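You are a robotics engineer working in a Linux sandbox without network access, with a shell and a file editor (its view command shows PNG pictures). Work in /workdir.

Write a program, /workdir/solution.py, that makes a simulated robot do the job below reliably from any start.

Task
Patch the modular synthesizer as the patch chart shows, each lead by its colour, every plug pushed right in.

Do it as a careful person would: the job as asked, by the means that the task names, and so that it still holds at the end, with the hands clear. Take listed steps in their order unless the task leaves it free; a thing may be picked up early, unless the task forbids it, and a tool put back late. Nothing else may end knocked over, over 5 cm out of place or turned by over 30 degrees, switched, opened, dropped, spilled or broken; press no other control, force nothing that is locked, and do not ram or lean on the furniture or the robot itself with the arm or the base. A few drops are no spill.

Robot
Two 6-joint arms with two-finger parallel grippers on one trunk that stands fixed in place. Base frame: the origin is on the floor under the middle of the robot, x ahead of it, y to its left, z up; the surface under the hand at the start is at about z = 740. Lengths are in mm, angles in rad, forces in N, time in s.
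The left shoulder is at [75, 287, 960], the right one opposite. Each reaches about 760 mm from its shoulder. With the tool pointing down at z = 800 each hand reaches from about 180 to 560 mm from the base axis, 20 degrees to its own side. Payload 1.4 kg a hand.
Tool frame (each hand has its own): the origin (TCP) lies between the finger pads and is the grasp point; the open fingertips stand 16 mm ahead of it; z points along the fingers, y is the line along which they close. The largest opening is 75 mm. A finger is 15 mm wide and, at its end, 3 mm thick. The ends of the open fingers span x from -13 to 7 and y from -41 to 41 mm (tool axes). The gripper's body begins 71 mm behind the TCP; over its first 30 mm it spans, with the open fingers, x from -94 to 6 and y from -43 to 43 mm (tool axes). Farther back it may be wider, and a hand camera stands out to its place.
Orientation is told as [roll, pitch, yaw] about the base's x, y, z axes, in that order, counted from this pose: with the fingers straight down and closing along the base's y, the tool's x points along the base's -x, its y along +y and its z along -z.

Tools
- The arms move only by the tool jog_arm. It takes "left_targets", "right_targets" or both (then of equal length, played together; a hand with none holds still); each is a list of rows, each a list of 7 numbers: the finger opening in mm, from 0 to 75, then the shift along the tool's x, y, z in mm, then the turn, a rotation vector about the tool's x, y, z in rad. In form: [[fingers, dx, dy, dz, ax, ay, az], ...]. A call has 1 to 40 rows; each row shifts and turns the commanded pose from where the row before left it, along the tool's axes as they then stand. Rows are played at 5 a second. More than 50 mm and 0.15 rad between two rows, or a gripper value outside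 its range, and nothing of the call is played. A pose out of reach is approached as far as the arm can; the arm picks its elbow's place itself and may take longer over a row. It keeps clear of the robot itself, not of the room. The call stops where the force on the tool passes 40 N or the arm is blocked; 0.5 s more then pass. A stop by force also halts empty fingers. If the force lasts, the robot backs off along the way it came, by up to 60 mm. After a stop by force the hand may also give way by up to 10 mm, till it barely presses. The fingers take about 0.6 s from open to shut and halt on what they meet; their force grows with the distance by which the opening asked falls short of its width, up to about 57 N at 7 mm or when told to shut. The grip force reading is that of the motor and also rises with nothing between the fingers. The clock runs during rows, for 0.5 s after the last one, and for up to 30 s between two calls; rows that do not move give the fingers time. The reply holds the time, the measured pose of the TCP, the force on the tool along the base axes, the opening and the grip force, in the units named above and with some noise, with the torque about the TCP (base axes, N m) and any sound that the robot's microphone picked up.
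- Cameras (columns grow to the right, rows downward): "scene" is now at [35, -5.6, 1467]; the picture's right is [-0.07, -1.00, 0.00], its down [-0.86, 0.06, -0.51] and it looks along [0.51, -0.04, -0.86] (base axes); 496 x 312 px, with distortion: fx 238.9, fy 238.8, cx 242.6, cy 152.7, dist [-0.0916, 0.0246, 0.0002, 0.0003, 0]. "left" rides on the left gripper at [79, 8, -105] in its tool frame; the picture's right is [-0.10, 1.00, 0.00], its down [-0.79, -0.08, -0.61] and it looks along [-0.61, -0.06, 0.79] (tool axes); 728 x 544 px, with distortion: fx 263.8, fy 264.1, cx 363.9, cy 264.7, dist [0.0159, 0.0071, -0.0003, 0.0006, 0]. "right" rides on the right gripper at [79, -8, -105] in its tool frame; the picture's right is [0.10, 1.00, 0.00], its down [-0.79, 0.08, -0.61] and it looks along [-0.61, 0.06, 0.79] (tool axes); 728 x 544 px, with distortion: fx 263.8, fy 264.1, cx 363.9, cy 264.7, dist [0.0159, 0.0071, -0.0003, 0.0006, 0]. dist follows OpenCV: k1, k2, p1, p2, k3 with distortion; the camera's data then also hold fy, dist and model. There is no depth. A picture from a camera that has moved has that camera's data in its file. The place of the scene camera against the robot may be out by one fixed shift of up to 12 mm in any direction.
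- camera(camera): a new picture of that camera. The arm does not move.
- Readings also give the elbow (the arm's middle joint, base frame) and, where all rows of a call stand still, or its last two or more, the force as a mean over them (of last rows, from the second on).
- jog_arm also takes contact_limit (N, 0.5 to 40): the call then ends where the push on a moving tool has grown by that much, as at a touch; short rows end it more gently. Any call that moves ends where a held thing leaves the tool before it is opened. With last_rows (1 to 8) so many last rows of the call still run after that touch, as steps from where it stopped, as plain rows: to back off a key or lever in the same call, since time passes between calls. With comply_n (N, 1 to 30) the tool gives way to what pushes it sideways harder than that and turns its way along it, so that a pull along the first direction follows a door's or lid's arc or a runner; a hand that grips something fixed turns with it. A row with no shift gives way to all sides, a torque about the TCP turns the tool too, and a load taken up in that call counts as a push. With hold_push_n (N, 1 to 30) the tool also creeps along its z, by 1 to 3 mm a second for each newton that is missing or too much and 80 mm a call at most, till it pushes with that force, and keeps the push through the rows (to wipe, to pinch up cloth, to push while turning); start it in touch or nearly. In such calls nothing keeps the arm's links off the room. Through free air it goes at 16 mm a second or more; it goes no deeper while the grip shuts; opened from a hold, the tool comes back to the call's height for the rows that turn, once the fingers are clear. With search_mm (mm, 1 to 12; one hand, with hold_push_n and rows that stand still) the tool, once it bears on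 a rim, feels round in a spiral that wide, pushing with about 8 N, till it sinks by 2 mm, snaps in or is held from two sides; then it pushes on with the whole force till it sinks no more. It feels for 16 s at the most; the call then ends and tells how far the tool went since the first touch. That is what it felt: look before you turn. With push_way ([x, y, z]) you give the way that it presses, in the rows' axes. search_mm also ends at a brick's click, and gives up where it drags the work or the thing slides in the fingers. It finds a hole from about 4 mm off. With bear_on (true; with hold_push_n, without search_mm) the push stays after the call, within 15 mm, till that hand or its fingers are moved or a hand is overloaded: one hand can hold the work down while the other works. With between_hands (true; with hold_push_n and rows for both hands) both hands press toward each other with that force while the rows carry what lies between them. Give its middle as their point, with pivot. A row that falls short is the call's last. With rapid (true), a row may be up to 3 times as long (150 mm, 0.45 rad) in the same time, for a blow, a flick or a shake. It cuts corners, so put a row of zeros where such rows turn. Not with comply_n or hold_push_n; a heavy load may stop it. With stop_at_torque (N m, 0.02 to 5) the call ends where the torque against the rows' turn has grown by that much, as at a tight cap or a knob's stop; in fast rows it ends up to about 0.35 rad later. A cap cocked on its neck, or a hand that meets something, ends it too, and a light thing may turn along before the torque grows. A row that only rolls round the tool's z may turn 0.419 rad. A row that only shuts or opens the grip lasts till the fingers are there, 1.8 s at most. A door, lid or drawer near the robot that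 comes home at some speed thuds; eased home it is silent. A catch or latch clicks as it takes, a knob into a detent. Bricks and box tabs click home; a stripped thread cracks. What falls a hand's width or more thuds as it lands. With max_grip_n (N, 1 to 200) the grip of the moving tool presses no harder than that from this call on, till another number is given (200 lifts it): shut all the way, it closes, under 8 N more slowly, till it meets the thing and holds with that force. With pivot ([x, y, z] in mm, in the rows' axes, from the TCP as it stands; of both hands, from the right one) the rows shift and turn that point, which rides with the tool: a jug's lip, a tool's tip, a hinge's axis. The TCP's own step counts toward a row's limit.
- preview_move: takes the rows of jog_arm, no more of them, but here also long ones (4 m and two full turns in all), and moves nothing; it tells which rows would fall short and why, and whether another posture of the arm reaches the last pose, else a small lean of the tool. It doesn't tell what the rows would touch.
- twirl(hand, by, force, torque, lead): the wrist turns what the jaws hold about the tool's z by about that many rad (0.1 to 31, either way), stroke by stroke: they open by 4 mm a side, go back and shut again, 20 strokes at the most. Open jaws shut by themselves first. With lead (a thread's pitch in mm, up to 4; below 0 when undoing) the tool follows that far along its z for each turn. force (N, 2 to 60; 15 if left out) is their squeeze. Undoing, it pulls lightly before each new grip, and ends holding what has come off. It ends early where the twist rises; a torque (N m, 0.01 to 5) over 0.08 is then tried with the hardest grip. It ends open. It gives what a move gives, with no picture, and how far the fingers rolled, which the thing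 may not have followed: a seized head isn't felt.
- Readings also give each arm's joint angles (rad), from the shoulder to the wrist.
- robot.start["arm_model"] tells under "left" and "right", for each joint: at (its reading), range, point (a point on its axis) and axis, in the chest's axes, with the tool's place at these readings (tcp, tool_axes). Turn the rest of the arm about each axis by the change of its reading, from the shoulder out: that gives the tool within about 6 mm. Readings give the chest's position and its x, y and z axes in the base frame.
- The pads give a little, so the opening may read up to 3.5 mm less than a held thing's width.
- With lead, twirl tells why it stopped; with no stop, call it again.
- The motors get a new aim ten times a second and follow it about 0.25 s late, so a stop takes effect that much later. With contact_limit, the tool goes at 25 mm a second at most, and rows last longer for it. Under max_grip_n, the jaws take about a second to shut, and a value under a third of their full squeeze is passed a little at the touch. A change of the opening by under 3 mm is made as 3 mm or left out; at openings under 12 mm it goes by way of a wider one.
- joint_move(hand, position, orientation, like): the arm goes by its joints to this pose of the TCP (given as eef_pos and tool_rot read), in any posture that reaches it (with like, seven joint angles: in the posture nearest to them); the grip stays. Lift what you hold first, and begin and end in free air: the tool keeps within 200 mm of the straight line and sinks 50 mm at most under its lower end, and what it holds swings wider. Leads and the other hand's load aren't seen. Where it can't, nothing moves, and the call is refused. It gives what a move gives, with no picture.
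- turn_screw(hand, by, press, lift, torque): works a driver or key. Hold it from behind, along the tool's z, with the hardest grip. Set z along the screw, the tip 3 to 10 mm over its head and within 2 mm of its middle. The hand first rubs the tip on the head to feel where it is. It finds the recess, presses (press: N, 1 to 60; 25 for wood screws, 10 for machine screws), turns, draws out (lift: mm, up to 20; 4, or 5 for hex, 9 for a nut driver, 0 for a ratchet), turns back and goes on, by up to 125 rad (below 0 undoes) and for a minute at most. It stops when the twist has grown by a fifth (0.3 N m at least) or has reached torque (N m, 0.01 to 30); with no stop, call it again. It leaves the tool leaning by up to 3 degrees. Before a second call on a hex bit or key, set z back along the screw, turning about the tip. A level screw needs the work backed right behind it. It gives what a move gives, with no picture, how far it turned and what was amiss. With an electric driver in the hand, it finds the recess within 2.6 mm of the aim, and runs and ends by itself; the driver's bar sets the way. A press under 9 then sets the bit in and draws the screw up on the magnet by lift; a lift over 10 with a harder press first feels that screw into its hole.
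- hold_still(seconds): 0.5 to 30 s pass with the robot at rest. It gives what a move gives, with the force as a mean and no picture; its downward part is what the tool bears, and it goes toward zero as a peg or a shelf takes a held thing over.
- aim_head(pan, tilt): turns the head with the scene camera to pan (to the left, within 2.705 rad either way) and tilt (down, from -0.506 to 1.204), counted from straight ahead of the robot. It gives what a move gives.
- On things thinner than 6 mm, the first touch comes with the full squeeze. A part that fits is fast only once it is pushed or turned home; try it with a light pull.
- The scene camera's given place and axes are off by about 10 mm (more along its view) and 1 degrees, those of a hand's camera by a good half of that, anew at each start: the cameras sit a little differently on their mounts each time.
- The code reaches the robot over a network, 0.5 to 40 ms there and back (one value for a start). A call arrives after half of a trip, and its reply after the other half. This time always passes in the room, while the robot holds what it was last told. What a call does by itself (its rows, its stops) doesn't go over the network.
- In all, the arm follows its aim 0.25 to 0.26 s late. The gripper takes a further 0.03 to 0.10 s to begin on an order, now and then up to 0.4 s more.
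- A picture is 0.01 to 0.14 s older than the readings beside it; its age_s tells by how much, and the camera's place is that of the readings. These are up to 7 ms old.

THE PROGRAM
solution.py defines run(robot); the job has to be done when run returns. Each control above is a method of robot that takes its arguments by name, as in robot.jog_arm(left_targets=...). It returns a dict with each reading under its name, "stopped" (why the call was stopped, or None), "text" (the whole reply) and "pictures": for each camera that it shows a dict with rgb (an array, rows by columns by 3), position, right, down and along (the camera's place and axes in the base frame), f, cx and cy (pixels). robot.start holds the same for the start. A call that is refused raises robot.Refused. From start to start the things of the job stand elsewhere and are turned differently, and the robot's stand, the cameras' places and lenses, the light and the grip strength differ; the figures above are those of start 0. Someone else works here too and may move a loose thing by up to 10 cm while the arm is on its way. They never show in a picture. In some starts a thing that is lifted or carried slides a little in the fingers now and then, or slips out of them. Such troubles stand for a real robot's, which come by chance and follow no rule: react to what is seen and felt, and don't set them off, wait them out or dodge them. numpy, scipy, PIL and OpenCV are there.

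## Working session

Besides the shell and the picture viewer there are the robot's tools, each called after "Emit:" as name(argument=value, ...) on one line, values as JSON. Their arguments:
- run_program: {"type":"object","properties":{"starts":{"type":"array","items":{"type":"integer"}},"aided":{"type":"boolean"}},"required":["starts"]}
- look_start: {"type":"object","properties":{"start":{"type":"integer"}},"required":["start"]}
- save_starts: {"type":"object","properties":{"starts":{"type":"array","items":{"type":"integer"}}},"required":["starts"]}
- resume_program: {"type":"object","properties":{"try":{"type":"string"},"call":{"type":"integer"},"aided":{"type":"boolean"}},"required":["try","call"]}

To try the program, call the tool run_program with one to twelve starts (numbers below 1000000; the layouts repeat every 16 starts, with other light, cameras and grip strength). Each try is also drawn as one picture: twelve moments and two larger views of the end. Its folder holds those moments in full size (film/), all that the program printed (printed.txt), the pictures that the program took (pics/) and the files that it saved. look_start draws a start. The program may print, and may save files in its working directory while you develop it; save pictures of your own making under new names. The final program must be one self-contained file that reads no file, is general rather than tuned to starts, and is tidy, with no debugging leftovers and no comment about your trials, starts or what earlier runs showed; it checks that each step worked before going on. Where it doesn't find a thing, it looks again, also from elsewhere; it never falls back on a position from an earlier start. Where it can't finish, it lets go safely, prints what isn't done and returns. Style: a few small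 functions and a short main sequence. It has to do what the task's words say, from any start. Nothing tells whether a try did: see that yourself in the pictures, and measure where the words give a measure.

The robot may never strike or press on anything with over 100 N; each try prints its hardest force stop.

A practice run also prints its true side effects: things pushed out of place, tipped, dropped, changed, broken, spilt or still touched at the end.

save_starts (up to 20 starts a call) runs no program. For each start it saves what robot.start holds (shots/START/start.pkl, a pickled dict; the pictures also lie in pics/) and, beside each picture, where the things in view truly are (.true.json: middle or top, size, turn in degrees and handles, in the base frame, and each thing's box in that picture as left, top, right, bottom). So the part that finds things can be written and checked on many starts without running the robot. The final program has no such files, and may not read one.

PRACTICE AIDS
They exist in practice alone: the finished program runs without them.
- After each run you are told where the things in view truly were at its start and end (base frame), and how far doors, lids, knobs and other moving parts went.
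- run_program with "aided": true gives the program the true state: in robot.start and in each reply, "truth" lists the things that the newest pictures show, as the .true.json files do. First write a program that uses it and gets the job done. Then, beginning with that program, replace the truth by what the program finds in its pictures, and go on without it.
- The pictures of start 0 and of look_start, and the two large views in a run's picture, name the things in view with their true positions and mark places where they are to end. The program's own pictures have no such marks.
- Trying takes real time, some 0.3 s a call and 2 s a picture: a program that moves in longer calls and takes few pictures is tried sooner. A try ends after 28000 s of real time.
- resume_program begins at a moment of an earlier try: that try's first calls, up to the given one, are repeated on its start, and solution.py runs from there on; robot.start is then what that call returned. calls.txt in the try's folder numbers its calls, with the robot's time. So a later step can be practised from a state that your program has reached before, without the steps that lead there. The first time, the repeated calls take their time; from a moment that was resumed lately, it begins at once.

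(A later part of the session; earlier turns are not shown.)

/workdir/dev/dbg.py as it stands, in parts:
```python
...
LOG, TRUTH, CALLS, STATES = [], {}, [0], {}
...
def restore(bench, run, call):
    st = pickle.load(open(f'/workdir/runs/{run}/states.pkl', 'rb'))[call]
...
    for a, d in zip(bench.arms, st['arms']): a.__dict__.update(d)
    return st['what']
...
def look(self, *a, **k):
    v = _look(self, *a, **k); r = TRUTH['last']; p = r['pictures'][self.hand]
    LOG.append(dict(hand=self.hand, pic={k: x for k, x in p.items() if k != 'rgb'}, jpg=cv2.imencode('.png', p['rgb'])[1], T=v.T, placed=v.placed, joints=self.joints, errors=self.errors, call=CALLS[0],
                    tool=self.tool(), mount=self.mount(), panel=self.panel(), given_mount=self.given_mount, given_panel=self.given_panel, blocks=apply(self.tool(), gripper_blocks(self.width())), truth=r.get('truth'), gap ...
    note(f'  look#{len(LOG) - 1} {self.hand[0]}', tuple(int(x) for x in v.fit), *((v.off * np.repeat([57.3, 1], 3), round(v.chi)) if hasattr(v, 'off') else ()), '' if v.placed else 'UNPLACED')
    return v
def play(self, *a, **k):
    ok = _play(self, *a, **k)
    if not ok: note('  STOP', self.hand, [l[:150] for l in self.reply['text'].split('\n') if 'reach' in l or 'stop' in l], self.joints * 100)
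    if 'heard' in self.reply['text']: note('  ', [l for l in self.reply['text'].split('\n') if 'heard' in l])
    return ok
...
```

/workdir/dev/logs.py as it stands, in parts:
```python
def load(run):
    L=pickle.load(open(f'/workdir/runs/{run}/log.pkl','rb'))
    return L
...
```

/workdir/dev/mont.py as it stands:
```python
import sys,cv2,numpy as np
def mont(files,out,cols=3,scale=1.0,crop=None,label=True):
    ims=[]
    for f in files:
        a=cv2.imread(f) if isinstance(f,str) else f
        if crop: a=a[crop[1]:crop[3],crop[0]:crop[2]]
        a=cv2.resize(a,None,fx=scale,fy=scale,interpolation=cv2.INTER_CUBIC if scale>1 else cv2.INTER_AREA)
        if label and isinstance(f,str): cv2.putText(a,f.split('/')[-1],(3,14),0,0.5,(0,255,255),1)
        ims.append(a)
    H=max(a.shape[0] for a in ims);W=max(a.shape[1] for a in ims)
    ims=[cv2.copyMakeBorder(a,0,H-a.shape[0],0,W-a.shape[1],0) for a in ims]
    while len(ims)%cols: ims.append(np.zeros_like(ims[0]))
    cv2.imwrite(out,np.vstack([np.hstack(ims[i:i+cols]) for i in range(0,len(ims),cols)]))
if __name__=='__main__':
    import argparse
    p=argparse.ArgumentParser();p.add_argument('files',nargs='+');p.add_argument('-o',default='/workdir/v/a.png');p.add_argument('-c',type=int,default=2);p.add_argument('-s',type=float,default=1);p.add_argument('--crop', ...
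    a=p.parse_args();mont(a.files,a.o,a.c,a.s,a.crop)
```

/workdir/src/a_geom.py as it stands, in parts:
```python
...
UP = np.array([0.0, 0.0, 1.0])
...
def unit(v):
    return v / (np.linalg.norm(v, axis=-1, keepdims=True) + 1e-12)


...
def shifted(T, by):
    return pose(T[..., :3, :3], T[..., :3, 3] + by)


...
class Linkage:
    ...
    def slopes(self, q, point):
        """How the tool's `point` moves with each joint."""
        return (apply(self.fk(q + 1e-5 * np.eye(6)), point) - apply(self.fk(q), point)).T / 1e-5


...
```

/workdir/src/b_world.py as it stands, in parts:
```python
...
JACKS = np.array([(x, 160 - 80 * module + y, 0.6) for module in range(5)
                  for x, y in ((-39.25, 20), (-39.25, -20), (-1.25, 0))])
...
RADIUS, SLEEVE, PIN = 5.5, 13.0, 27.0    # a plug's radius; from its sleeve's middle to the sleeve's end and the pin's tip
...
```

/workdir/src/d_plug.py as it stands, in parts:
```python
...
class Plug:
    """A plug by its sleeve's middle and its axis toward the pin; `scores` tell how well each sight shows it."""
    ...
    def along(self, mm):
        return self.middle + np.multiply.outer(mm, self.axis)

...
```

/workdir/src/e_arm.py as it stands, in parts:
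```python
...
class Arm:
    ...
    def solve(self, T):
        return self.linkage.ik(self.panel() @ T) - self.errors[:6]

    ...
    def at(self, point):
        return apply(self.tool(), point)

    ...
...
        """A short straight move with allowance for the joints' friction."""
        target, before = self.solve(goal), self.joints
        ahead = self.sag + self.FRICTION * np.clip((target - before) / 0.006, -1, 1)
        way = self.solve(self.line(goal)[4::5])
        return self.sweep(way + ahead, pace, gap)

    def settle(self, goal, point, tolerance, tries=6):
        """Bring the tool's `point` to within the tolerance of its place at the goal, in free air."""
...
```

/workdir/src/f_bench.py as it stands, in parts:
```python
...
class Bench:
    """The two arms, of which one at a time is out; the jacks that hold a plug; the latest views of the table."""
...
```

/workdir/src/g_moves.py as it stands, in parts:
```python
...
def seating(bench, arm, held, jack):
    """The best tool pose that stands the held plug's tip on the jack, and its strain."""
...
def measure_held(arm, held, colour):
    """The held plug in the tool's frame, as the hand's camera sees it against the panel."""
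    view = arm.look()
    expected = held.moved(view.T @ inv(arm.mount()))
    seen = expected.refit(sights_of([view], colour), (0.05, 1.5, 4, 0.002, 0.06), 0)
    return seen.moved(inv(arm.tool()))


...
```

```bash
cd /workdir && cat src/e_arm.py src/f_bench.py
```

```text
# ---------------------------------------------------------------- the arms

class Arm:
    """One arm. From its camera's pictures of the panel it learns its own errors: the offsets of its six joints,
    the turn and shift of its camera on the mount, and the turn and shift of the panel."""
    DOUBT = np.r_[0.015, 0.02, 0.025, 0.04, 0.04, 0.04, [0.012] * 3, [4] * 3, 0.03, 15, 15, 4]
    FRICTION = np.array([3, 13, 7, 7, 4, 4]) / 1000    # how far the joints trail their aim, rad
    PARKED = np.array([0.9, -0.25, 1.9, 1.2, np.pi / 2, 0])
    STIFFNESS = np.array([80, 80, 80, 10, 10, 10]) * 1000    # N mm / rad

    def __init__(self, robot, hand):
        self.robot, self.hand, self.side = robot, hand, 1 if hand == 'left' else -1
        self.linkage = Linkage(self.side)
        self.parked = self.PARKED * [self.side, 1, 1, 1, 1, 1]
        self.reply, self.gap = robot.start, 75
        self.joints = self.aim = self.linkage.ik(tool_reading(self.reply, hand))
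        self.given_mount = inv(tool_reading(self.reply, hand)) @ camera_pose(self.reply['pictures'][hand])
        self.given_panel = pose(np.eye(3), PANEL_HEIGHT * UP)
        self.errors, self.cov, self.sag = np.zeros(16), np.diag(self.DOUBT ** 2), np.zeros(6)

    def panel(self, errors=None):
        errors = self.errors if errors is None else errors
        return self.given_panel @ pose(rot(errors[12] * UP), errors[13:])

    def mount(self, errors=None):
        errors = self.errors if errors is None else errors
        return self.given_mount @ pose(rot(errors[6:9]), errors[9:12])

    def tool(self, joints=None, errors=None):
        errors = self.errors if errors is None else errors
        return inv(self.panel(errors)) @ self.linkage.fk((self.joints if joints is None else joints) + errors[:6])

    def solve(self, T):
        return self.linkage.ik(self.panel() @ T) - self.errors[:6]

    def slack(self, T):
        return self.linkage.slack(self.solve(T))

    def at(self, point):
        return apply(self.tool(), point)

    def width(self):
        return self.reply[self.hand + '_finger_gap']

    def learn(self, residual, noise):
        """A Kalman step that brings residual(errors) toward zero."""
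        errors = self.errors
        for _ in range(3):
            off = residual(errors)
            slopes = np.stack([off - residual(errors + d) for d in 1e-5 * np.eye(16)], 1) / 1e-5
            gain = self.cov @ slopes.T @ inv(slopes @ self.cov @ slopes.T + noise)
            errors = self.errors + gain @ (off + slopes @ (errors - self.errors))
        self.errors, self.cov = errors, self.cov - gain @ slopes @ self.cov

    def look(self):
        """A view from the hand's camera, placed by the panel where that shows."""
        picture = self.robot.camera(camera=self.hand)['pictures'][self.hand]
        self.joints = self.linkage.ik(camera_pose(picture) @ inv(self.given_mount))

        def camera(errors):
            return self.tool(None, errors) @ self.mount(errors)

        view = View(picture, camera(self.errors))
        view.hide(apply(self.tool(), gripper_blocks(self.width())[:10]))
        slopes = np.stack([between(view.T, camera(self.errors + d)) for d in 1e-5 * np.eye(16)], 1) / 1e-5
        wobble = np.diag(np.repeat([0.004, 0.8], 3) ** 2)
        doubt = slopes @ self.cov @ slopes.T + wobble
        fit = fit_camera(view, 1.5 * np.sqrt(np.diag(doubt)))
        view.placed = False
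        if fit:
            off = between(view.T, fit[0])
            view.off, view.chi = off, off @ inv(doubt + fit[1]) @ off
            view.placed = view.chi < 60
        if view.placed:
            view.T = fit[0]
            self.learn(lambda errors: between(camera(errors), view.T), fit[1] + wobble)
        return view

    def rows(self, path):
        poses = self.linkage.fk(np.vstack([self.aim, path]))
        steps = inv(poses[:-1]) @ poses[1:]
        return np.c_[np.full(len(path), self.gap), steps[:, :3, 3], rotvec(steps[:, :3, :3])]

    def play(self, path, gap=None):
        """Send the aim along a path of joint angles, a row to each unless it is too far. True if nothing stopped it."""
        self.gap = self.gap if gap is None else gap
        parts = (np.linalg.norm(self.rows(path)[:, 1:].reshape(-1, 2, 3), axis=2) / (46, 0.138)).max(1).astype(int) + 1
        path = np.concatenate([np.linspace(a, b, n + 1)[1:] for a, b, n in zip([self.aim, *path], path, parts)])
        for part in np.array_split(path, len(path) // 40 + 1):
            self.reply = self.robot.jog_arm(**{self.hand + '_targets': self.rows(part).tolist()})
            self.joints, self.aim = self.linkage.ik(tool_reading(self.reply, self.hand)), part[-1]
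            if self.reply['stopped'] or 'out of reach' in self.reply['text']:
                self.aim = self.joints
                return False
        return True

    def grip(self, gap):
        return self.play([self.aim] * 5, gap)

    def sweep(self, corners, pace, gap=None):
        """Play a path through these joint angles at about `pace` mm a row, easing in and out."""
        corners = np.vstack([self.aim, np.clip(corners, self.linkage.LOW - 0.04, self.linkage.HIGH + 0.04)])
        cost = np.r_[0, np.cumsum(np.linalg.norm(np.diff(corners, axis=0) * [500, 500, 400, 350, 350, 300], axis=1))] + 1e-9
        t = np.linspace(0, 1, int(1.3 * cost[-1] / pace) + 3)[1:]
        at = cost[-1] * (0.5 * t + 0.5 * t * t * (3 - 2 * t))
        return self.play(np.stack([np.interp(at, cost, angles) for angles in corners.T], 1), gap)

    def line(self, goal, start=None):
        """Poses on the way to the goal: the grip goes straight while the joints turn the tool evenly."""
        start = self.tool() if start is None else start
        turns = self.tool(np.linspace(self.solve(start), self.solve(goal), 25))[:, :3, :3]
        return pose(turns, np.linspace(apply(start, HOLD), apply(goal, HOLD), 25), HOLD)

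    def travel(self, goal, boxes, room, pace=35, gap=None):
        """Go to the goal, rising on the way as far as it takes to keep `room` from the boxes."""
        way, lifts = self.line(goal), np.arange(0, 200, 10)
        rooms = np.array([clearance(shifted(way, lift * UP), 40, boxes) for lift in lifts])
        need = lifts[np.argmax(rooms >= np.minimum(room, rooms.max(0) - 5), 0)]
        need = np.minimum(np.maximum.accumulate(need), np.maximum.accumulate(need[::-1])[::-1])
        poses = np.concatenate([shifted(way[0], np.outer(np.linspace(0, need[0], 6), UP)),
                                shifted(way, np.outer(need, UP)),
                                shifted(way[-1], np.outer(np.linspace(need[-1], 0, 6), UP))])
        return self.sweep(self.solve(poses[1:]) + self.sag, pace, gap)

    def nudge(self, goal, pace=5, gap=None):
        """A short straight move with allowance for the joints' friction."""
        target, before = self.solve(goal), self.joints
        ahead = self.sag + self.FRICTION * np.clip((target - before) / 0.006, -1, 1)
        way = self.solve(self.line(goal)[4::5])
        return self.sweep(way + ahead, pace, gap)

    def settle(self, goal, point, tolerance, tries=6):
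        """Bring the tool's `point` to within the tolerance of its place at the goal, in free air."""
        for _ in range(tries):
            if np.linalg.norm((apply(goal, point) - self.at(point)) / tolerance) < 1:
                return True
            before = self.joints
            self.nudge(goal)
            lag, moved = self.aim - self.joints, self.joints - before
            self.sag = self.sag + 0.5 * (np.abs(moved) > 0.003) * (lag - self.FRICTION * np.sign(moved) - self.sag)
            self.sag = np.clip(self.sag, lag - 1.2 * self.FRICTION, lag + 1.2 * self.FRICTION)
        return False

    def press(self, poses, point, newtons):
        """Follow the poses, a row to each, while the tool's `point` presses down with these forces."""
        way = self.solve(poses)
        ahead = self.sag + 0.7 * self.FRICTION * np.clip(np.diff(way, axis=0, prepend=way[:1]) / 0.002, -1, 1)
        per_newton = -UP @ self.linkage.slopes(way[0], point) / self.STIFFNESS
        return self.play(way + ahead + np.multiply.outer(newtons, per_newton))

    def strain(self, poses, gap, boxes):
        """How much the poses lack, roughly in mm, of comfortable room and reach."""
        lack = 100 * np.maximum(0.1 - self.slack(poses), 0)
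        lack[lack < 40] += np.maximum(8 - clearance(poses[lack < 40], gap, boxes), 0)
        return lack

    def viewpoint(self, target, boxes, turn=0, slant=25, far=280, roll=0):
        """The tool pose that shows the target above the fingertips: as near as can be to the wished slant from straight
        down, turn from the arm's own direction (toward its other side), distance and roll of the camera."""
        foot = apply(inv(self.panel()), self.linkage.foot)
        outward = np.degrees(np.arctan2(*(target - foot)[1::-1]))
        change = grid(range(-45, 46, 15), range(-30, 31, 10), range(-40, 121, 40))
        turns, slants, fars = (change + [turn, slant, far]).T
        R = leaning(outward - self.side * turns, slants - 15) @ rot(np.radians(roll) * np.array([-0.26, 0, 0.97]))
        poses = pose(R, target, self.mount()[:3, 3] + np.outer(fars, [-0.26, 0, 0.97]))
        cost = np.abs(change) @ [1, 1.5, 0.3] + 1000 * (self.slack(poses) < 0.05) + 2000 * (clearance(poses, 75, boxes) < 45)
        return poses[np.argmin(cost)]


# ---------------------------------------------------------------- looking around

class Bench:
    """The two arms, of which one at a time is out; the jacks that hold a plug; the latest views of the table."""
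    CALIBRATION = [(40, 0, 30, 300, 0), (80, 30, 35, 260, 0), (-40, 10, 60, 260, 0), (120, -20, 50, 220, 0),
                   (80, 0, 15, 250, 60), (80, 0, 15, 250, -60)]

    def __init__(self, robot):
        self.robot, self.filled, self.views = robot, set(), []
        self.arms = Arm(robot, 'left'), Arm(robot, 'right')
        self.out = None

    def boxes(self):
        return FIXTURES + [(JACKS[jack] - (7, 7, 0), JACKS[jack] + (7, 7, 45)) for jack in self.filled]

    def park(self):
        if self.out:
            self.out.travel(self.out.tool(self.out.parked), self.boxes(), 60, 45, 75)
        self.out = None

    def go(self, arm, goal, room=50, pace=45, gap=None):
        if arm is not self.out:
            self.park()
        self.out = arm
        return arm.travel(goal, self.boxes(), room, pace, gap)

    def view(self, arm, target, *how):
        self.go(arm, arm.viewpoint(np.array(target, float), self.boxes(), *how), gap=75)
        return arm.look()

    def calibrate(self):
        """Find the panel with the head's camera and let each arm learn its errors from it. True if that worked."""
        for arm in self.arms:
            arm.sweep([arm.parked], 45, 75)
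        for pan in (0, 0.5, -0.5):
            self.robot.aim_head(pan=pan, tilt=0.95)
            picture = self.robot.camera(camera='scene')['pictures']['scene']
            fit, panel = find_panel(View(picture, camera_pose(picture)))
            if fit > 0.6 and all(self.calibrate_arm(arm, panel) for arm in self.arms):
                return True
        return False

    def calibrate_arm(self, arm, panel):
        arm.given_panel = panel
        return sum(self.view(arm, (-20, y * arm.side, 0), *how).placed for y, *how in self.CALIBRATION) >= 4

    def survey(self, x, y, turn=0, arm=None):
        """A view of this place on the table; by the arm that is out, unless it is far on the other side."""
        aside = apply(self.arms[0].panel(), np.array([x, y, 0]))[1]
        arm = arm or max(self.arms, key=lambda arm: arm.side * aside + 240 * (arm is self.out))
        view = self.view(arm, (x, y, TABLE), turn, 30, 310)
        if x < 0:
            self.views = self.views[-2:] + [view]
        return view

    def loose(self, sights):
        """The plugs in the sights that aren't in a jack already."""
        return [plug for plug in find_plugs(sights)
                if all(np.linalg.norm(plug.middle - seated(jack).middle) > 22 for jack in self.filled)]

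    def search(self, colour, places):
        """Look at place after place till a loose plug of this colour shows well."""
        sights, plugs = [], []
        for place in places:
            sights += sights_of([self.survey(*place)], colour)
            plugs = self.loose(sights[-4:])
            if plugs and plugs[0].score() > 0.62:
                break
        return plugs, sights[-4:]

    def clutter(self, points):
        """How much lies on the table at these points, from 0 to 1."""
        amounts = np.zeros(points.shape[:-1])
        for view in self.views:
            tint = view.log[..., ::2] - view.log[..., 1:2]
            odd = np.linalg.norm((tint - np.float32([0.27, -0.4])) / np.float32([0.25, 0.4]), axis=-1) > 1
            seen = shown(view, (2 * odd.astype(np.float32) - 1) * view.free, points)
            amounts = np.where(seen != 0, seen, amounts)
        return (amounts + 1) / 2
```

```bash
cd /workdir && cat src/g_moves.py dev/dbg.py dev/x2.py dev/x3.py dev/build.sh
```

```text
# ---------------------------------------------------------------- choosing how to hold a plug

PITCH = 58    # degrees between the fingers and a plug that is held for plugging in


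def seated(jack):
    return Plug(JACKS[jack] + SLEEVE * UP, -UP)


def in_hand(pitch):
    """A plug in the tool's frame, at this angle to the fingers."""
    axis = np.array([np.sin(np.radians(pitch)), 0, np.cos(np.radians(pitch))])
    return Plug(HOLD + BEHIND * axis, axis)


def hand_axes(held):
    """In the tool's frame: the way the fingers point across the held plug, the way they close, the plug's axis."""
    ahead = unit(UP - held.axis[2] * held.axis)
    return ahead, np.cross(held.axis, ahead), held.axis


def seating(bench, arm, held, jack):
    """The best tool pose that stands the held plug's tip on the jack, and its strain."""
    ahead, across, axis = hand_axes(held)
    poses = pose(euler('Z', np.radians(np.arange(-120, 121, 6))) @ [ahead, -across, -axis], JACKS[jack], held.along(PIN))
    strain = arm.strain(shifted(poses, (SLEEVE - PIN) * UP), 22, bench.boxes())
    strain += 5 * np.abs(arm.solve(poses)[:, 4] - np.pi / 2) ** 2
    return poses[np.argmin(strain)], strain.min()


def grasp_pose(plug, pitch, roll, skew):
    turn = euler('ZXY', np.radians(roll), np.radians(skew), -np.radians(pitch))
    return pose(plug_frame(plug.axis) @ turn, plug.along(-BEHIND), HOLD)


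def backed(T, mm):
    return T @ pose(np.eye(3), -mm * UP)


def choose_grasp(bench, plugs, jack):
    """The arm, the plug, the grasp's pitch, roll and skew, and whether the plug can go from there into the jack."""
    options = []
    for plug in plugs:
        rolls = range(-24, 25, 8) if abs(plug.axis[2]) < 0.5 else range(-180, 180, 15)
        angles = grid([PITCH, 64, 75, 90, 105, 120, 132, 144], rolls, [-40, -20, 0, 20, 40, 140, 160, 180, 200, 220])
        pitch, roll, skew = angles.T
        poses = grasp_pose(plug, pitch, roll, skew)
        beside = plug.along(np.arange(-16, 9, 4))[:, None] + np.outer([-15, -12, -9, 9, 12, 15], plug_frame(plug.axis)[:, 1])
        awkward = 20 * bench.clutter(beside).mean() + 20 * max(0.7 - plug.score(), 0)
        awkward += np.abs(roll) * np.hypot(*plug.axis[:2]) / 8 + 8 * np.sin(np.radians(skew)) ** 2
        for arm in bench.arms:
            strain = np.maximum(arm.strain(poses, 26, bench.boxes()), arm.strain(backed(poses, 45), 26, bench.boxes()))
            onward = np.select([pitch == p for p in (PITCH, 64)], [seating(bench, arm, in_hand(p), jack)[1] for p in (PITCH, 64)], 99)
            direct = (skew == 0) & (strain < 8) & (onward < 8)
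            cost = awkward + strain + np.where(direct, onward + (pitch - PITCH) / 3, 20 + np.abs(pitch - 90) / 15)
            best = np.argmin(cost)
            options.append((cost[best], arm, plug, angles[best], direct[best]))
    return min(options, key=lambda option: option[0])


def choose_rest(bench, arm, held, jack, anchor):
    """The tool pose that lays the held plug on a bare spot in front, so turned that it can be taken for the jack."""
    x, y, heading = grid(range(-235, -134, 25), range(-210, 211, 30), range(0, 360, 15)).T
    spots, turns = np.c_[x, y, np.full(len(x), TABLE + RADIUS)], euler('Z', np.radians(heading))
    ahead, across, axis = hand_axes(held)
    poses = pose(turns @ [axis, across, -ahead], spots, held.middle)
    next_grasps = pose(leaning(heading + 180, PITCH - 90), spots, in_hand(PITCH).middle)
    onward = np.min([each.strain(next_grasps, 50, bench.boxes()) + 100 * np.maximum(0.25 - each.slack(next_grasps), 0)
                     + seating(bench, each, in_hand(PITCH), jack)[1] for each in bench.arms], 0)
    around = apply(pose(turns, spots), grid(range(-24, 25, 4), range(-20, 21, 4), [-3]))
    away = np.linalg.norm(spots[:, :2] - anchor[:2], axis=1)
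    cost = 5 * arm.strain(poses, 40, bench.boxes()) + np.minimum(onward, 30 + onward / 10) + 40 * bench.clutter(around).mean(1)
    cost += np.maximum(away - 190, 0) / 4 + away / 100 + np.maximum(-210 - x, 0) / 8
    return poses[np.argmin(cost)]


# ---------------------------------------------------------------- moving plugs

def holds(arm):
    return 7.5 < arm.width() < 12


def let_go(bench, arm, gap=26):
    arm.grip(gap)
    arm.nudge(backed(arm.tool(), 45), 8)


def pick(bench, arm, plug, angles, colour, sights):
    """Look at the plug from close by and grip it. True if it is in the fingers."""
    gap = 26 + 30 * abs(np.sin(np.radians(angles[2])))
    if not bench.go(arm, backed(grasp_pose(plug, *angles), 45), 30, gap=60):
        return False
    sights = [(view, 0.3 * colours) for view, colours in sights] + sights_of([arm.look()], colour)
    seen = plug_near(plug.middle, sights)
    note('close', plug, seen)
    if seen.scores[-1] < 0.45 or seen.axis @ plug.axis < 0.9:
        return False
    goal = shifted(grasp_pose(seen, *angles), -3 * UP)
    arm.nudge(backed(goal, 22), 8, gap)
    arm.settle(backed(goal, 16), HOLD, (2, 2, 4), 3)
    arm.nudge(goal, 3)
    note('down', arm.at(HOLD) - apply(goal, HOLD))
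    arm.grip(0)
    note('gap', arm.width())
    if not holds(arm):
        let_go(bench, arm, gap)
    return holds(arm)


def lift_to_front(bench, arm):
    """Bring the gripped plug up and out in front of the synthesizer; from behind it, with the lead hanging clear."""
    x, y, z = arm.at(HOLD)
    arm.nudge(shifted(arm.tool(), 50 * UP), 8)
    if x > 30 and abs(y) < 230:
        heading = np.degrees(arm.joints[0]) - np.degrees(rotvec(arm.panel()[:3, :3])[2])
        for place, lean in (((x - 30, y, 130), 60), ((80, y, 340), 75), ((-110, y, 340), 50)):
            bench.go(arm, pose(leaning(heading, lean), np.array(place), HOLD), pace=16)
    elif x > -160:
        goal = shifted(arm.tool(), (-170 - x, 0, 0))
        if arm.slack(goal) < 0:
            goal = pose(leaning(0, 0), apply(goal, HOLD), HOLD)
        bench.go(arm, goal, 25, 16)
    return holds(arm)


def lay_down(bench, arm, held, jack, anchor):
    goal = choose_rest(bench, arm, held, jack, anchor)
    note('rest', held.moved(goal))
    bench.go(arm, shifted(goal, 25 * UP), 30, 16)
    arm.nudge(shifted(goal, -UP), 4)
    let_go(bench, arm)


def sunk(arm, tip, jack):
    return JACKS[jack][2] - arm.at(tip)[2]


def find_hole(arm, goal, tip, jack):
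    """Set the pin on the jack and feel round in a spiral till it drops in. True if it has."""
    arm.settle(shifted(goal, 8 * UP), tip, (0.8, 0.8, 3))
    note('hover', arm.at(tip) - JACKS[jack])
    arm.nudge(shifted(goal, -1.5 * UP), 1.5)
    note('touch', arm.at(tip) - JACKS[jack])
    arm.press(shifted(goal, -np.outer([1.5] * 4, UP)), tip, [0.7, 1.4, 2, 2])
    for turn in range(7):
        note('feel', turn, arm.at(tip) - JACKS[jack])
        if sunk(arm, tip, jack) > 4:
            return True
        t = turn + np.arange(1, 13) / 12
        spiral = np.c_[(1 + 1.3 * t) * np.cos(2 * np.pi * t), (1 + 1.3 * t) * np.sin(2 * np.pi * t), -1 + 0 * t]
        arm.press(shifted(goal, spiral), tip, 2)
    return sunk(arm, tip, jack) > 4


def push_home(arm, goal, tip, jack):
    """Push the plug straight down, harder each time, till it snaps in. True if it has."""
    place = np.r_[arm.at(tip)[:2], JACKS[jack][2]]
    for force in (22, 28, 34):
        newtons = np.r_[np.linspace(2, force, 12), force, force, np.linspace(force, 0, 8)]
        depths = np.linspace(sunk(arm, tip, jack), PIN - SLEEVE, 6)[np.minimum(np.arange(len(newtons)), 5)]
        arm.press(pose(goal[:3, :3], place - np.outer(depths, UP), tip), tip, newtons)
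        note('push', force, arm.at(tip) - JACKS[jack])
        if 'snap' in arm.reply['text']:
            return True
    return False


def measure_held(arm, held, colour):
    """The held plug in the tool's frame, as the hand's camera sees it against the panel."""
    view = arm.look()
    expected = held.moved(view.T @ inv(arm.mount()))
    seen = expected.refit(sights_of([view], colour), (0.05, 1.5, 4, 0.002, 0.06), 0)
    return seen.moved(inv(arm.tool()))


def insert(bench, arm, held, colour, jack):
    """Plug the held plug into the jack. True once it is pushed in."""
    goal = seating(bench, arm, held, jack)[0]
    bench.go(arm, shifted(goal, (-130, 0, 20)) if arm.slack(shifted(goal, (-130, 0, 20))) > -0.2 else shifted(goal, 60 * UP), 35, 22)
    bench.go(arm, shifted(goal, 18 * UP), 40, 16)
    for _ in range(3):
        if not holds(arm):
            return False
        held = measure_held(arm, held, colour)
        note('held', held)
        mark(bench, 'hover', arm.hand, colour, jack, held.middle, held.axis)
        (goal, strain), tip = seating(bench, arm, held, jack), held.along(PIN)
        if strain > 14:
            return False
        if find_hole(arm, goal, tip, jack):
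            return push_home(arm, goal, tip, jack) or True
        arm.nudge(shifted(goal, 18 * UP))
    return False


def is_seated(sights, jack):
    plug = seated(jack).refit(sights, (0.1, 1.5, 3, 0.002, 0.03), 0)
    note('seated?', plug.middle - seated(jack).middle, plug.scores)
    return plug.scores.max() > 0.5 and np.linalg.norm((plug.middle - seated(jack).middle) / (3, 3, 2.2)) < 1


def move_plug(bench, plugs, sights, colour, jack):
    """Take one of the plugs a step nearer the jack: into it, or else to where it can be gripped for that."""
    cost, arm, plug, angles, direct = choose_grasp(bench, plugs, jack)
    note('grasp', cost, arm.hand, plug, angles, direct)
    if cost > 70 or not pick(bench, arm, plug, angles, colour, sights):
        return
    held = in_hand(angles[0] + 180 * (angles[2] > 90))
    if lift_to_front(bench, arm) and direct and insert(bench, arm, held, colour, jack):
        let_go(bench, arm, 22)
        if is_seated(sights_of([arm.look()], colour), jack):
            bench.filled.add(jack)
    elif holds(arm):
        lay_down(bench, arm, held, jack, JACKS[CHART[colour][0]])


def fetch_from_behind(bench):
    """Bring out the leads that lie behind the synthesizer while no plug stands in the way."""
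    for _ in range(6):
        bench.survey(-160, 0)
        views = [bench.survey(130, 0), bench.survey(130, -140)]
        for colour in CHART:
            sights = sights_of(views, colour)
            plugs = [plug for plug in bench.loose(sights) if plug.middle[0] > 64]
            if plugs:
                move_plug(bench, plugs, sights, colour, CHART[colour][0])
                break
        else:
            return


def fill(bench, colour, jack):
    y = JACKS[CHART[colour][0]][1]
    for _ in range(3):
        mark(bench, colour, jack)
        plugs, sights = bench.search(colour, [(-130, y / 2, 0), (-110, y, 40), (-120, -200), (-140, 200), (130, 0)])
        note('found', *plugs)
        if plugs:
            move_plug(bench, plugs, sights, colour, jack)
        if jack in bench.filled:
            return


# ================= dev only
import pickle, time, sys, os
np.set_printoptions(precision=1, suppress=True, linewidth=170)
LOG, TRUTH, CALLS, STATES = [], {}, [0], {}
def show(x):
    if isinstance(x, Plug): return f'P({x.middle} {np.round(x.axis * 100).astype(int)} {np.round(x.scores * 100).astype(int)})'.replace('  ', ' ')
    return f'{x:.1f}' if isinstance(x, float) else str(x)
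OUT = open('notes.txt', 'w')
def note(*a): print(f'[{CALLS[0]} {TRUTH.get("t", 0):.0f}s]', *map(show, a), file=OUT, flush=True)
def mark(bench, *what):
    note('=====', *what[:4])
    STATES[CALLS[0]] = dict(what=what, filled=set(bench.filled), arms=[{k: v for k, v in a.__dict__.items() if k not in ('robot', 'linkage')} for a in bench.arms], out=bench.out and bench.out.hand)
    for a in STATES[CALLS[0]]['arms']: a['reply'] = {k: v for k, v in a['reply'].items() if k != 'pictures'}
def restore(bench, run, call):
    st = pickle.load(open(f'/workdir/runs/{run}/states.pkl', 'rb'))[call]
    bench.filled = st['filled']; bench.out = {a.hand: a for a in bench.arms}.get(st['out']); CALLS[0] = call
    for a, d in zip(bench.arms, st['arms']): a.__dict__.update(d)
    return st['what']
class Spy:
    def __init__(s, robot): s.r = robot; s.start = robot.start; s.Refused = robot.Refused
    def __getattr__(s, name):
        def call(**k):
            r = getattr(s.r, name)(**k); CALLS[0] += 1; TRUTH['last'] = r
            if 'time_s' in r: TRUTH['t'] = r['time_s']
            if r.get('truth'): TRUTH['now'] = r['truth']
            return r
        return call
_look, _play, _init = Arm.look, Arm.play, Arm.__init__
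def init(self, robot, hand):
    if 'pictures' not in robot.start or hand not in robot.start['pictures']:
        robot.start = pickle.load(open('/workdir/shots/0/start.pkl', 'rb'))
    _init(self, robot, hand)
def look(self, *a, **k):
    v = _look(self, *a, **k); r = TRUTH['last']; p = r['pictures'][self.hand]
    LOG.append(dict(hand=self.hand, pic={k: x for k, x in p.items() if k != 'rgb'}, jpg=cv2.imencode('.png', p['rgb'])[1], T=v.T, placed=v.placed, joints=self.joints, errors=self.errors, call=CALLS[0],
                    tool=self.tool(), mount=self.mount(), panel=self.panel(), given_mount=self.given_mount, given_panel=self.given_panel, blocks=apply(self.tool(), gripper_blocks(self.width())), truth=r.get('truth'), gap=self.width()))
    note(f'  look#{len(LOG) - 1} {self.hand[0]}', tuple(int(x) for x in v.fit), *((v.off * np.repeat([57.3, 1], 3), round(v.chi)) if hasattr(v, 'off') else ()), '' if v.placed else 'UNPLACED')
    return v
def play(self, *a, **k):
    ok = _play(self, *a, **k)
    if not ok: note('  STOP', self.hand, [l[:150] for l in self.reply['text'].split('\n') if 'reach' in l or 'stop' in l], self.joints * 100)
    if 'heard' in self.reply['text']: note('  ', [l for l in self.reply['text'].split('\n') if 'heard' in l])
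    return ok
Arm.look, Arm.play, Arm.__init__ = look, play, init
_run = run
def run(robot):
    t0 = time.time()
    try: _run(Spy(robot))
    except Exception:
        import traceback; print(''.join(l for l in traceback.format_exc().splitlines(True) if '^' not in l)[-900:])
    finally:
        pickle.dump(LOG, open('log.pkl', 'wb')); pickle.dump(STATES, open('states.pkl', 'wb')); print('real s', round(time.time() - t0), 'cpu', round(time.process_time()))

def run(robot):
    bench = Bench(robot)
    bench.calibrate()
    mark(bench, 'calibrated')
    for colour in ('red',):
        for jack in CHART[colour]:
            fill(bench, colour, jack)
            if jack not in bench.filled: return
    mark(bench, 'end')

def run(robot):
    bench = Bench(robot)
    _, hand, colour, jack, m, a = restore(bench, '019_start1', 48)
    arm, held = bench.out, Plug(m, a)
    goal, tip = seating(bench, arm, held, jack)[0], held.along(PIN)
    fwd = unit(goal[:3, 2] * [1, 1, 0]); F = np.array([fwd, np.cross(UP, fwd), UP])
    rel = lambda: F @ (arm.at(tip) - JACKS[jack])
    for d in [(0, 0), (2, 0), (-2, 0), (4, 0), (-4, 0), (0, 2), (0, -2), (0, 3.5), (0, -3.5), (6, 0), (-6, 0)]:
        g = shifted(goal, np.array(d) @ F[:2])
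        arm.settle(shifted(g, 6 * UP), tip, (1, 1, 3), 2); a0 = rel()
        arm.nudge(shifted(g, -1.5 * UP), 2.5); a1 = rel()
        arm.press(shifted(g, -np.outer([1.5] * 4, UP)), tip, [1.5, 3, 4, 4]); a2 = rel()
        arm.press(shifted(g, -np.outer([1.5] * 4, UP)), tip, [6, 8, 8, 8]); a3 = rel()
        arm.press(shifted(g, np.outer([-1, -1, -1, 2, 5, 8, 10, 10], UP)), tip, [5, 2, 0, -1, -2, -2, 0, 0])
        note(d, a0, a1, a2, a3, rel())
    note(measure_held(arm, held, colour))
#!/bin/bash
cd /workdir; cat src/[a-y]_*.py "$@" > solution.py
```

```bash
cd /workdir && ls runs | tail -8 && cat runs/019_start1/notes.txt | cut -c1-200 && cat runs/020*/notes.txt | cut -c1-200 && cat dev/logs.py dev/v.py dev/lib.py && python3 -c "
import pickle
L=pickle.load(open('runs/020_start1/log.pkl','rb'))
for t in L[-1]['truth']: print(t)
" | cut -c1-330
```

```text
015_start7
015_start8
016_start14
016_start9
017_start1
018_start1
019_start1
020_start1
[6 21s]   look#0 l (175, 177, 11) [ 2.2  0.2  0.7 -2.1 10.1  0.5] 1 
[8 24s]   look#1 l (161, 166, 9) [ 0.2  0.1 -0.2  0.5 -1.1  0.8] 1 
[10 28s]   look#2 l (129, 151, 6) [ 0.3 -0.1 -0.3  2.3  1.9 -2.4] 9 
[12 30s]   look#3 l (182, 190, 11) [-0.5  0.  -0.5  0.4 -1.6 -0.4] 6 
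[14 35s]   look#4 l (157, 157, 12) [-0.   0.2  0.3  0.   0.6 -1.2] 2 
[16 40s]   look#5 l (160, 172, 15) [ 0.2  0.1 -0.1 -0.7 -0.7 -0.2] 1 
[20 56s]   look#6 r (165, 170, 13) [-2.6  0.6  2.4 12.   3.9  3.6] 3 
[22 59s]   look#7 r (170, 174, 9) [ 0.1  0.1  0.3 -1.6  5.2 -0.4] 7 
[24 63s]   look#8 r (149, 163, 6) [ 0.   0.1  0.1 -0.9 -3.1 -0. ] 3 
[26 66s]   look#9 r (166, 169, 11) [ 0.2 -0.2  0.4 -0.1  1.8 -0.1] 4 
[28 70s]   look#10 r (157, 157, 9) [-0.1  0.   0.2  0.2 -0.6 -0.8] 1 
[30 76s]   look#11 r (164, 170, 14) [ 0.1  0.2 -0.2 -0.4 -0.9 -2.3] 5 
[30 76s] ===== calibrated
[30 76s] ===== red 0
[32 79s]   look#12 r (146, 146, 7) [-0.4 -0.2 -0.1  0.2 -1.1 -0.2] 4 
[34 84s]   look#13 r (55, 55, 5) [-0.3 -0.2 -0.1 -1.  -0.9  0.5] 3 
[36 92s]   look#14 r (149, 149, 1) [ 0.4 -0.   0.2  1.1  0.5  1. ] 4 
[36 92s] found P([-155.1 -165.8 -44.5] [ -1 -100  0] [ 0 0 92]) P([-113.1 -166.3 -44.5] [ -1 -100  0] [ 0 0 90])
[36 92s] grasp 4.0 right P([-155.1 -165.8 -44.5] [ -1 -100  0] [ 0 0 92]) [58.  0.  0.] True
[38 103s]   look#15 r (43, 45, 8) [ 0.5 -0.5 -0.4  0.  -0.4 -1. ] 9 
[38 103s] close P([-155.1 -165.8 -44.5] [ -1 -100  0] [ 0 0 92]) P([-155.5 -166.5 -44.4] [ -3 -100  0] [ 0 0 26 90])
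[41 112s] down [-1.8  2.4  2.7]
[42 114s] gap 9.6
[48 135s]   look#16 r (46, 55, 3) [-0.6 -0.3  0.  -0.6  0.6 -0.6] 7 
[48 135s] held P([ 4.  1.7 16.1] [85 -2 53] [72])
[48 135s] ===== hover right red 0
[51 140s] hover [-0.7  0.1  8.3]
[52 145s] touch [ 0.6  0.5 -0.5]
[53 146s] feel 0 [ 0.5  0.  -0.8]
[54 149s] feel 1 [ 0.6  0.2 -1.4]
[55 152s] feel 2 [ 0.7  0.3 -1.6]
[56 155s] feel 3 [ 1.5  0.9 -2.6]
[57 158s] feel 4 [ 1.3  1.7 -3.6]
[58 161s] feel 5 [ 1.7  1.4 -3.6]
[59 164s] feel 6 [ 2.5  0.8 -2.1]
[62 170s]   look#17 r (44, 55, 4) [-0.3 -0.1 -0.   0.9 -1.6 -1.3] 7 
[62 170s] held P([ 4.6 -0.5 16.2] [85 -2 53] [73])
[62 170s] ===== hover right red 0
[68 179s] hover [0.2 0.8 9.3]
[69 183s] touch [-0.6 -0.4 -1.1]
[70 185s] feel 0 [-0.9 -0.8 -1.8]
[71 188s] feel 1 [-0.6 -1.5 -2. ]
[72 190s] feel 2 [ 0.2 -1.5 -2.3]
[73 193s] feel 3 [ 0.2 -1.9 -2.3]
[74 196s] feel 4 [ 0.5 -1.8 -2.3]
[75 199s] feel 5 [ 1.5 -1.  -2.6]
[76 202s] feel 6 [ 1.4 -0.4 -2.7]
[78 208s]   STOP right ['stops so far: 1, the hardest at 40 N', 'stopped in row 14 (right hand): the force on the tool passed its limit at 40 N (the readings are from after the stop); the commanded po
[78 208s]    ['heard: snap']
[78 208s] push 22 [  1.5   1.6 -15.6]
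[81 214s]   look#18 r (65, 83, 0) [-0.1 -0.   0.   0.4 -0.7 -0.5] 1 
[81 214s] seated? [-0.   0.1  0.6] [0.8]
[81 214s] ===== red 5
[83 219s]   look#19 r (144, 150, 7) [-0.1 -0.2 -0.  -0.  -0.4  0.2] 1 
[85 225s]   look#20 r (53, 55, 5) [-0.2 -0.1 -0.2 -0.4 -0.6 -0.2] 2 
[87 236s]   look#21 r (149, 151, 2) [ 0.3 -0.1  0.2  0.7  0.4  0.4] 4 
[87 236s] found P([-79.8 146.2 -26.9] [-56 17 -81] [62 81 85]) P([-76.5 153.2 -40.1] [-78 -45 43] [32 74 3]) P([ 42.9 315.4 -44.5] [-54 -84  0] [ 0 -1 69])
[87 236s] grasp 21.1 left P([ 42.9 315.4 -44.5] [-54 -84  0] [ 0 -1 69]) [ 90.   0. 200.] False
[90 255s]   look#22 l (0, 0, 0) UNPLACED
[90 255s] close P([ 42.9 315.4 -44.5] [-54 -84  0] [ 0 -1 69]) P([ 44.2 317. -44.5] [-50 -86  0] [ 0 0 20 0])
[90 255s] ===== red 5
[92 262s]   look#23 l (164, 167, 5) [ 0.1 -0.2  0.3  0.7  0.2 -0.1] 2 
[94 267s]   look#24 l (151, 161, 3) [-0.2 -0.2  0.   0.2 -0.7  1.2] 3 
[94 267s] found P([-79.5 146.2 -29.4] [-63 19 -75] [69 83]) P([127.6 31.3 -44.5] [-79 61  0] [ 0 55]) P([193.6 -21.3 -44.5] [ 74 -67  0] [ 0 52]) P([149.5 162.6 -44.5] [-98 21  0] [48 0])
[94 267s] grasp 23.7 left P([-79.5 146.2 -29.4] [-63 19 -75] [69 83]) [ 90. -15.   0.] False
[96 277s]   look#25 l (120, 154, 0) [-0.1 -0.3  0.2  0.4  1.1  0.3] 2 
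[96 277s] close P([-79.5 146.2 -29.4] [-63 19 -75] [69 83]) P([-80.3 147.5 -27.4] [-56 14 -82] [18 24 61])
[99 288s] down [ 1.4  2.7 -0. ]
[100 290s] gap 9.9
[102 299s] rest P([-160.  210.  -44.5] [26 97 0] [])
[107 325s] ===== red 5
[109 328s]   look#26 l (162, 167, 4) [ 0.1  0.   0.2  0.4 -0.2 -0.4] 1 
[109 328s] found P([-146.1 199.2 -44.5] [-67 74  0] [92])
[109 328s] grasp 20.0 left P([-146.1 199.2 -44.5] [-67 74  0] [92]) [90.  0.  0.] False
[111 332s]   look#27 l (25, 26, 1) UNPLACED
[111 332s] close P([-146.1 199.2 -44.5] [-67 74  0] [92]) P([-147.4 199.5 -44. ] [-66 75 -4] [25 75])
[114 340s] down [ 1.4  0.5 -0.3]
[115 342s] gap 9.9
[117 348s] rest P([-185.  210.  -44.5] [50 87 0] [])
[54 146s] (0, 0) [-1.7 -0.1  5.2] [ 0.7  0.3 -0.3] [-0.2  0.4 -1.4] [-1.2  0.9 -3.3] [ 1.7  0.3 10.8]
[60 156s] (2, 0) [2.3 0.2 7. ] [3.6 0.4 1.8] [ 0.4  0.6 -2. ] [-0.9  0.8 -3.8] [ 2.9  0.5 10.9]
[66 167s] (-2, 0) [-2.   0.3  5.5] [-3.   0.3 -0.1] [-3.9  0.5 -1.6] [-4.6  1.2 -3.4] [-2.   1.3 11.1]
[72 178s] (4, 0) [2.8 0.1 6.2] [ 2.9  0.2 -1.4] [ 1.5  0.8 -3.3] [ 0.7  0.8 -5. ] [ 4.  -0.4 10.4]
[77 189s] (-4, 0) [-4.8  0.2  4.7] [-3.4  0.2  0.8] [-4.9  1.  -1.6] [-5.9  0.5 -3.2] [-2.5  0.1 10.9]
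[83 200s] (0, 2) [1.1 1.9 7.5] [1.2 0.8 0.5] [-0.2  0.8 -1.5] [-1.4  1.  -3.2] [ 3.   1.3 11.7]
[89 210s] (0, -2) [-0.4 -1.8  5.8] [ 0.1 -2.4  0.1] [-0.9 -2.3 -1.6] [-2.2 -2.  -3.5] [-0.6 -2.2  9. ]
[95 221s] (0, 3.5) [0.3 2.9 6.5] [ 0.9  3.2 -0.6] [ 0.2  3.6 -1.6] [-0.9  3.7 -3.5] [-1.2  3.4  8.7]
[101 231s] (0, -3.5) [ 1.3 -3.2  8.3] [ 1.1 -2.8 -0.2] [ 0.2 -2.5 -1.6] [-0.8 -2.3 -3.4] [ 0.1 -3.   7.8]
[107 242s] (6, 0) [ 6.5 -0.4  6.5] [ 6.8 -0.4 -0.2] [ 6.1 -0.8 -1.4] [ 5.  -0.3 -3.4] [ 7.5 -0.4  9.8]
[113 254s] (-6, 0) [-6.5 -0.2  4.1] [-5.6 -0.3  0.1] [-6.6 -0.5 -1.6] [-7.6 -0.8 -3.5] [-5.5 -1.9  8.8]
[114 254s]   look#0 r (48, 55, 3) [-0.6 -0.3 -0.   0.6  0.1 -0.5] 6 
[114 254s] P([ 4.2 0.7 16.6] [85 -3 53] [73])
def load(run):
    L=pickle.load(open(f'/workdir/runs/{run}/log.pkl','rb'))
    return L
def view_of(e):
    p=dict(e['pic']); p['rgb']=cv2.imdecode(e['jpg'],-1)
    v=View(p,e['T']); b=e['blocks']; v.hide(b[:10]); v.rgb=p['rgb']; return v
def save(name,rgb): cv2.imwrite('/workdir/v/'+name,np.ascontiguousarray(rgb[...,::-1]))
def closeup(e,centre,plugs=(),size=120,k=4,gain=1.3):
    v=view_of(e); c=v.project(np.array(centre,float)); x0,y0=(c-size/2).round().astype(int)
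    pad=cv2.copyMakeBorder(v.rgb,300,300,300,300,0); x0,y0=np.clip([x0,y0],-300,[728+300-size,544+300-size])
    im=cv2.resize(cv2.convertScaleAbs(pad[y0+300:y0+300+size,x0+300:x0+300+size],alpha=gain),None,fx=k,fy=k,interpolation=cv2.INTER_CUBIC)
    px=lambda p:((v.project(p)-[x0,y0]+0.5)*k).astype(np.int32)
    for p,col in zip(plugs,[(0,255,0),(0,255,255),(255,255,255)]*3):
        F=plug_frame(p.axis); a=np.linspace(0,6.28,20); ring=np.c_[np.cos(a),np.sin(a),0*a]@F.T
        for r,s0,s1 in((5.5,-13,13),(1.75,13,27)):
            cv2.polylines(im,[cv2.convexHull(px(np.vstack([p.along(s0)+r*ring,p.along(s1)+r*ring])))],True,col,1)
    for j in JACKS: cv2.drawMarker(im,tuple(int(x) for x in px(j)),(255,255,0),0,5)
    return im
def sheet(name,ims,cols):
    ims=list(ims)+[np.zeros_like(ims[0])]*(-len(ims)%cols)
    save(name,np.vstack([np.hstack(ims[i:i+cols]) for i in range(0,len(ims),cols)]))
def mapup(e,centre,colour,size=120,k=4):
    v=view_of(e); c=v.project(np.array(centre,float)); x0,y0=(c-size/2).round().astype(int)
    f=v.free.copy(); v.free[:]=1; m=((colour_map(v,colour)+1)*127).astype(np.uint8)
    im=np.dstack([m,m,np.maximum(m,((1-f)*120).astype(np.uint8))]); pad=cv2.copyMakeBorder(im,300,300,300,300,0)
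    return cv2.resize(pad[y0+300:y0+300+size,x0+300:x0+300+size],None,fx=k,fy=k,interpolation=cv2.INTER_NEAREST)
# usage: v.py run x y z size k idx...
exec(open('/workdir/dev/lib.py').read()); exec(open('/workdir/dev/logs.py').read())
a=sys.argv; L=load(a[1]); c=[float(x) for x in a[2:5]]; size,k=int(a[5]),int(a[6])
ims=[]
for i in a[7:]:
    im=closeup(L[int(i)],c,[],size,k,1.2)[::-1,::-1].copy(); cv2.putText(im,i,(4,16),0,0.6,(255,255,0),2); ims.append(im)
sheet('a.png',ims,min(len(ims),1500//(size*k)))
import glob,pickle,sys,time,os,json
sys.path.insert(0,'/workdir/dev')
for f in sorted(glob.glob('/workdir/src/[a-y]_*.py')): exec(compile(open(f).read(),f,'exec'))
from mont import mont
np.set_printoptions(precision=2,suppress=True,linewidth=170)
{'name': 'red patch lead', 'centre': [517.0, 46.0, 849.0], 'corners': [[564.0, 20.0, 857.0], [565.0, 32.0, 879.0], [480.0, 79.0, 847.0], [454.0, 51.0, 778.0]], 'top_z': 889.0}
{'name': 'red plug', 'centre': [440.0, 54.0, 760.0], 'size': [11.0, 11.0, 50.0], 'yaw': 125.0, 'tilt': 38, 'foot_top_z': [736.0, 785.0]}
{'name': 'red plug', 'centre': [479.0, 79.0, 824.0], 'size': [11.0, 11.0, 50.0], 'yaw': 133.0, 'tilt': 2, 'foot_top_z': [799.0, 849.0]}
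{'name': 'yellow patch lead', 'centre': [347.0, -24.0, 743.0], 'corners': [[350.0, -82.0, 742.0], [383.0, 41.0, 745.0], [343.0, 51.0, 745.0], [317.0, -70.0, 742.0]], 'top_z': 745.0}
{'name': 'yellow plug', 'centre': [348.0, 73.0, 745.0], 'size': [11.0, 11.0, 50.0], 'yaw': -14.0, 'tilt': 90, 'foot_top_z': [740.0, 751.0]}
{'name': 'yellow plug', 'centre': [389.0, 63.0, 745.0], 'size': [11.0, 11.0, 50.0], 'yaw': -14.0, 'tilt': 90, 'foot_top_z': [740.0, 751.0]}
{'name': 'blue patch lead', 'centre': [624.0, -79.0, 743.0], 'corners': [[631.0, -154.0, 745.0], [670.0, -138.0, 745.0], [620.0, -20.0, 742.0], [588.0, -34.0, 742.0]], 'top_z': 745.0}
{'name': 'blue plug', 'centre': [678.0, -160.0, 745.0], 'size': [11.0, 11.0, 50.0], 'yaw': -158.0, 'tilt': 90, 'foot_top_z': [740.0, 751.0]}
{'name': 'blue plug', 'centre': [639.0, -175.0, 745.0], 'size': [11.0, 11.0, 50.0], 'yaw': -158.0, 'tilt': 90, 'foot_top_z': [740.0, 751.0]}
{'name': 'green patch lead', 'centre': [443.0, 138.0, 765.0], 'corners': [[402.0, 112.0, 799.0], [510.0, 166.0, 745.0], [475.0, 188.0, 745.0], [387.0, 122.0, 777.0]], 'top_z': 803.0}
{'name': 'green plug', 'centre': [487.0, 208.0, 745.0], 'size': [11.0, 11.0, 50.0], 'yaw': -32.0, 'tilt': 90, 'foot_top_z': [739.0, 752.0]}
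{'name': 'green plug', 'centre': [522.0, 185.0, 745.0], 'size': [11.0, 11.0, 50.0], 'yaw': -32.0, 'tilt': 90, 'foot_top_z': [739.0, 752.0]}
{'name': 'pink patch lead', 'centre': [288.0, -70.0, 743.0], 'corners': [[269.0, -142.0, 745.0], [311.0, -141.0, 745.0], [303.0, -12.0, 742.0], [269.0, -15.0, 742.0]], 'top_z': 745.0}
{'name': 'pink plug', 'centre': [312.0, -164.0, 745.0], 'size': [11.0, 11.0, 50.0], 'yaw': -177.0, 'tilt': 90, 'foot_top_z': [740.0, 751.0]}
{'name': 'pink plug', 'centre': [270.0, -165.0, 745.0], 'size': [11.0, 11.0, 50.0], 'yaw': -178.0, 'tilt': 90, 'foot_top_z': [740.0, 751.0]}
{'name': 'modular synthesizer', 'centre': [521.0, -94.0, 770.0], 'size': [430.0, 136.0, 61.0], 'yaw': -90.0, 'tilt': 0, 'foot_top_z': [740.0, 801.0]}
```

```bash
cd /workdir && cat > dev/x3.py <<'EOF'

def run(robot):
    bench = Bench(robot)
    _, hand, colour, jack, m, a = restore(bench, '019_start1', 48)
    arm, held = bench.out, Plug(m, a)
    goal, tip = seating(bench, arm, held, jack)[0], held.along(PIN)
    fwd = unit(goal[:3, 2] * [1, 1, 0]); F = np.array([fwd, np.cross(UP, fwd), UP])
    rel = lambda: F @ (arm.at(tip) - JACKS[jack])
    def push(places, forces):
        poses = shifted(goal, np.array(places, float) @ F)
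        way = arm.solve(poses)
        ahead = arm.sag + 0.7 * arm.FRICTION * np.clip(np.diff(way, axis=0, prepend=way[:1]) / 0.002, -1, 1)
        per = arm.linkage.slopes(way[0], tip) / arm.STIFFNESS
        arm.play(way + ahead + np.array(forces, float) @ F @ per)
        return rel()
    def tr():
        return [t['centre'] + [t['tilt']] for t in TRUTH.get('now', []) if t['name'] == 'red plug' and t['centre'][2] > 790]
    def up(d):
        push([(*d, z) for z in (-3, -2, -1, 2, 5, 8, 10, 12, 12, 12)], [(0, 0, z) for z in (-2, 0, 1, 2, 3, 3, 2, 1, 0, 0)])
    for N, x0, sgn in ((4, 7, -1), (4, -3, 1), (8, 7, -1)):
        g = shifted(goal, x0 * fwd)
        arm.settle(shifted(g, 6 * UP), tip, (1, 1, 3), 2)
        arm.nudge(shifted(g, -1.5 * UP), 2.5)
        note('--- drag', N, sgn, rel(), push([(x0, 0, -1)] * 4, [(0, 0, -N * k) for k in (.4, .8, 1, 1)]))
        for k in range(1, 13):
            x = x0 + sgn * k * 1.0
            r = push([(x, 0, -1)] * 2, [(sgn * min(0.25 * k, 0.25 * N), 0, -N)] * 2)
            note('  ', x, r, np.array(arm.reply[hand + '_wrist_force']))
            if r[2] < -6: break
        arm.look(); note(tr())
        up(r[:2])
    note(measure_held(arm, held, colour))
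EOF
dev/build.sh dev/x3.py dev/dbg.py
```

```text
(no output)
```

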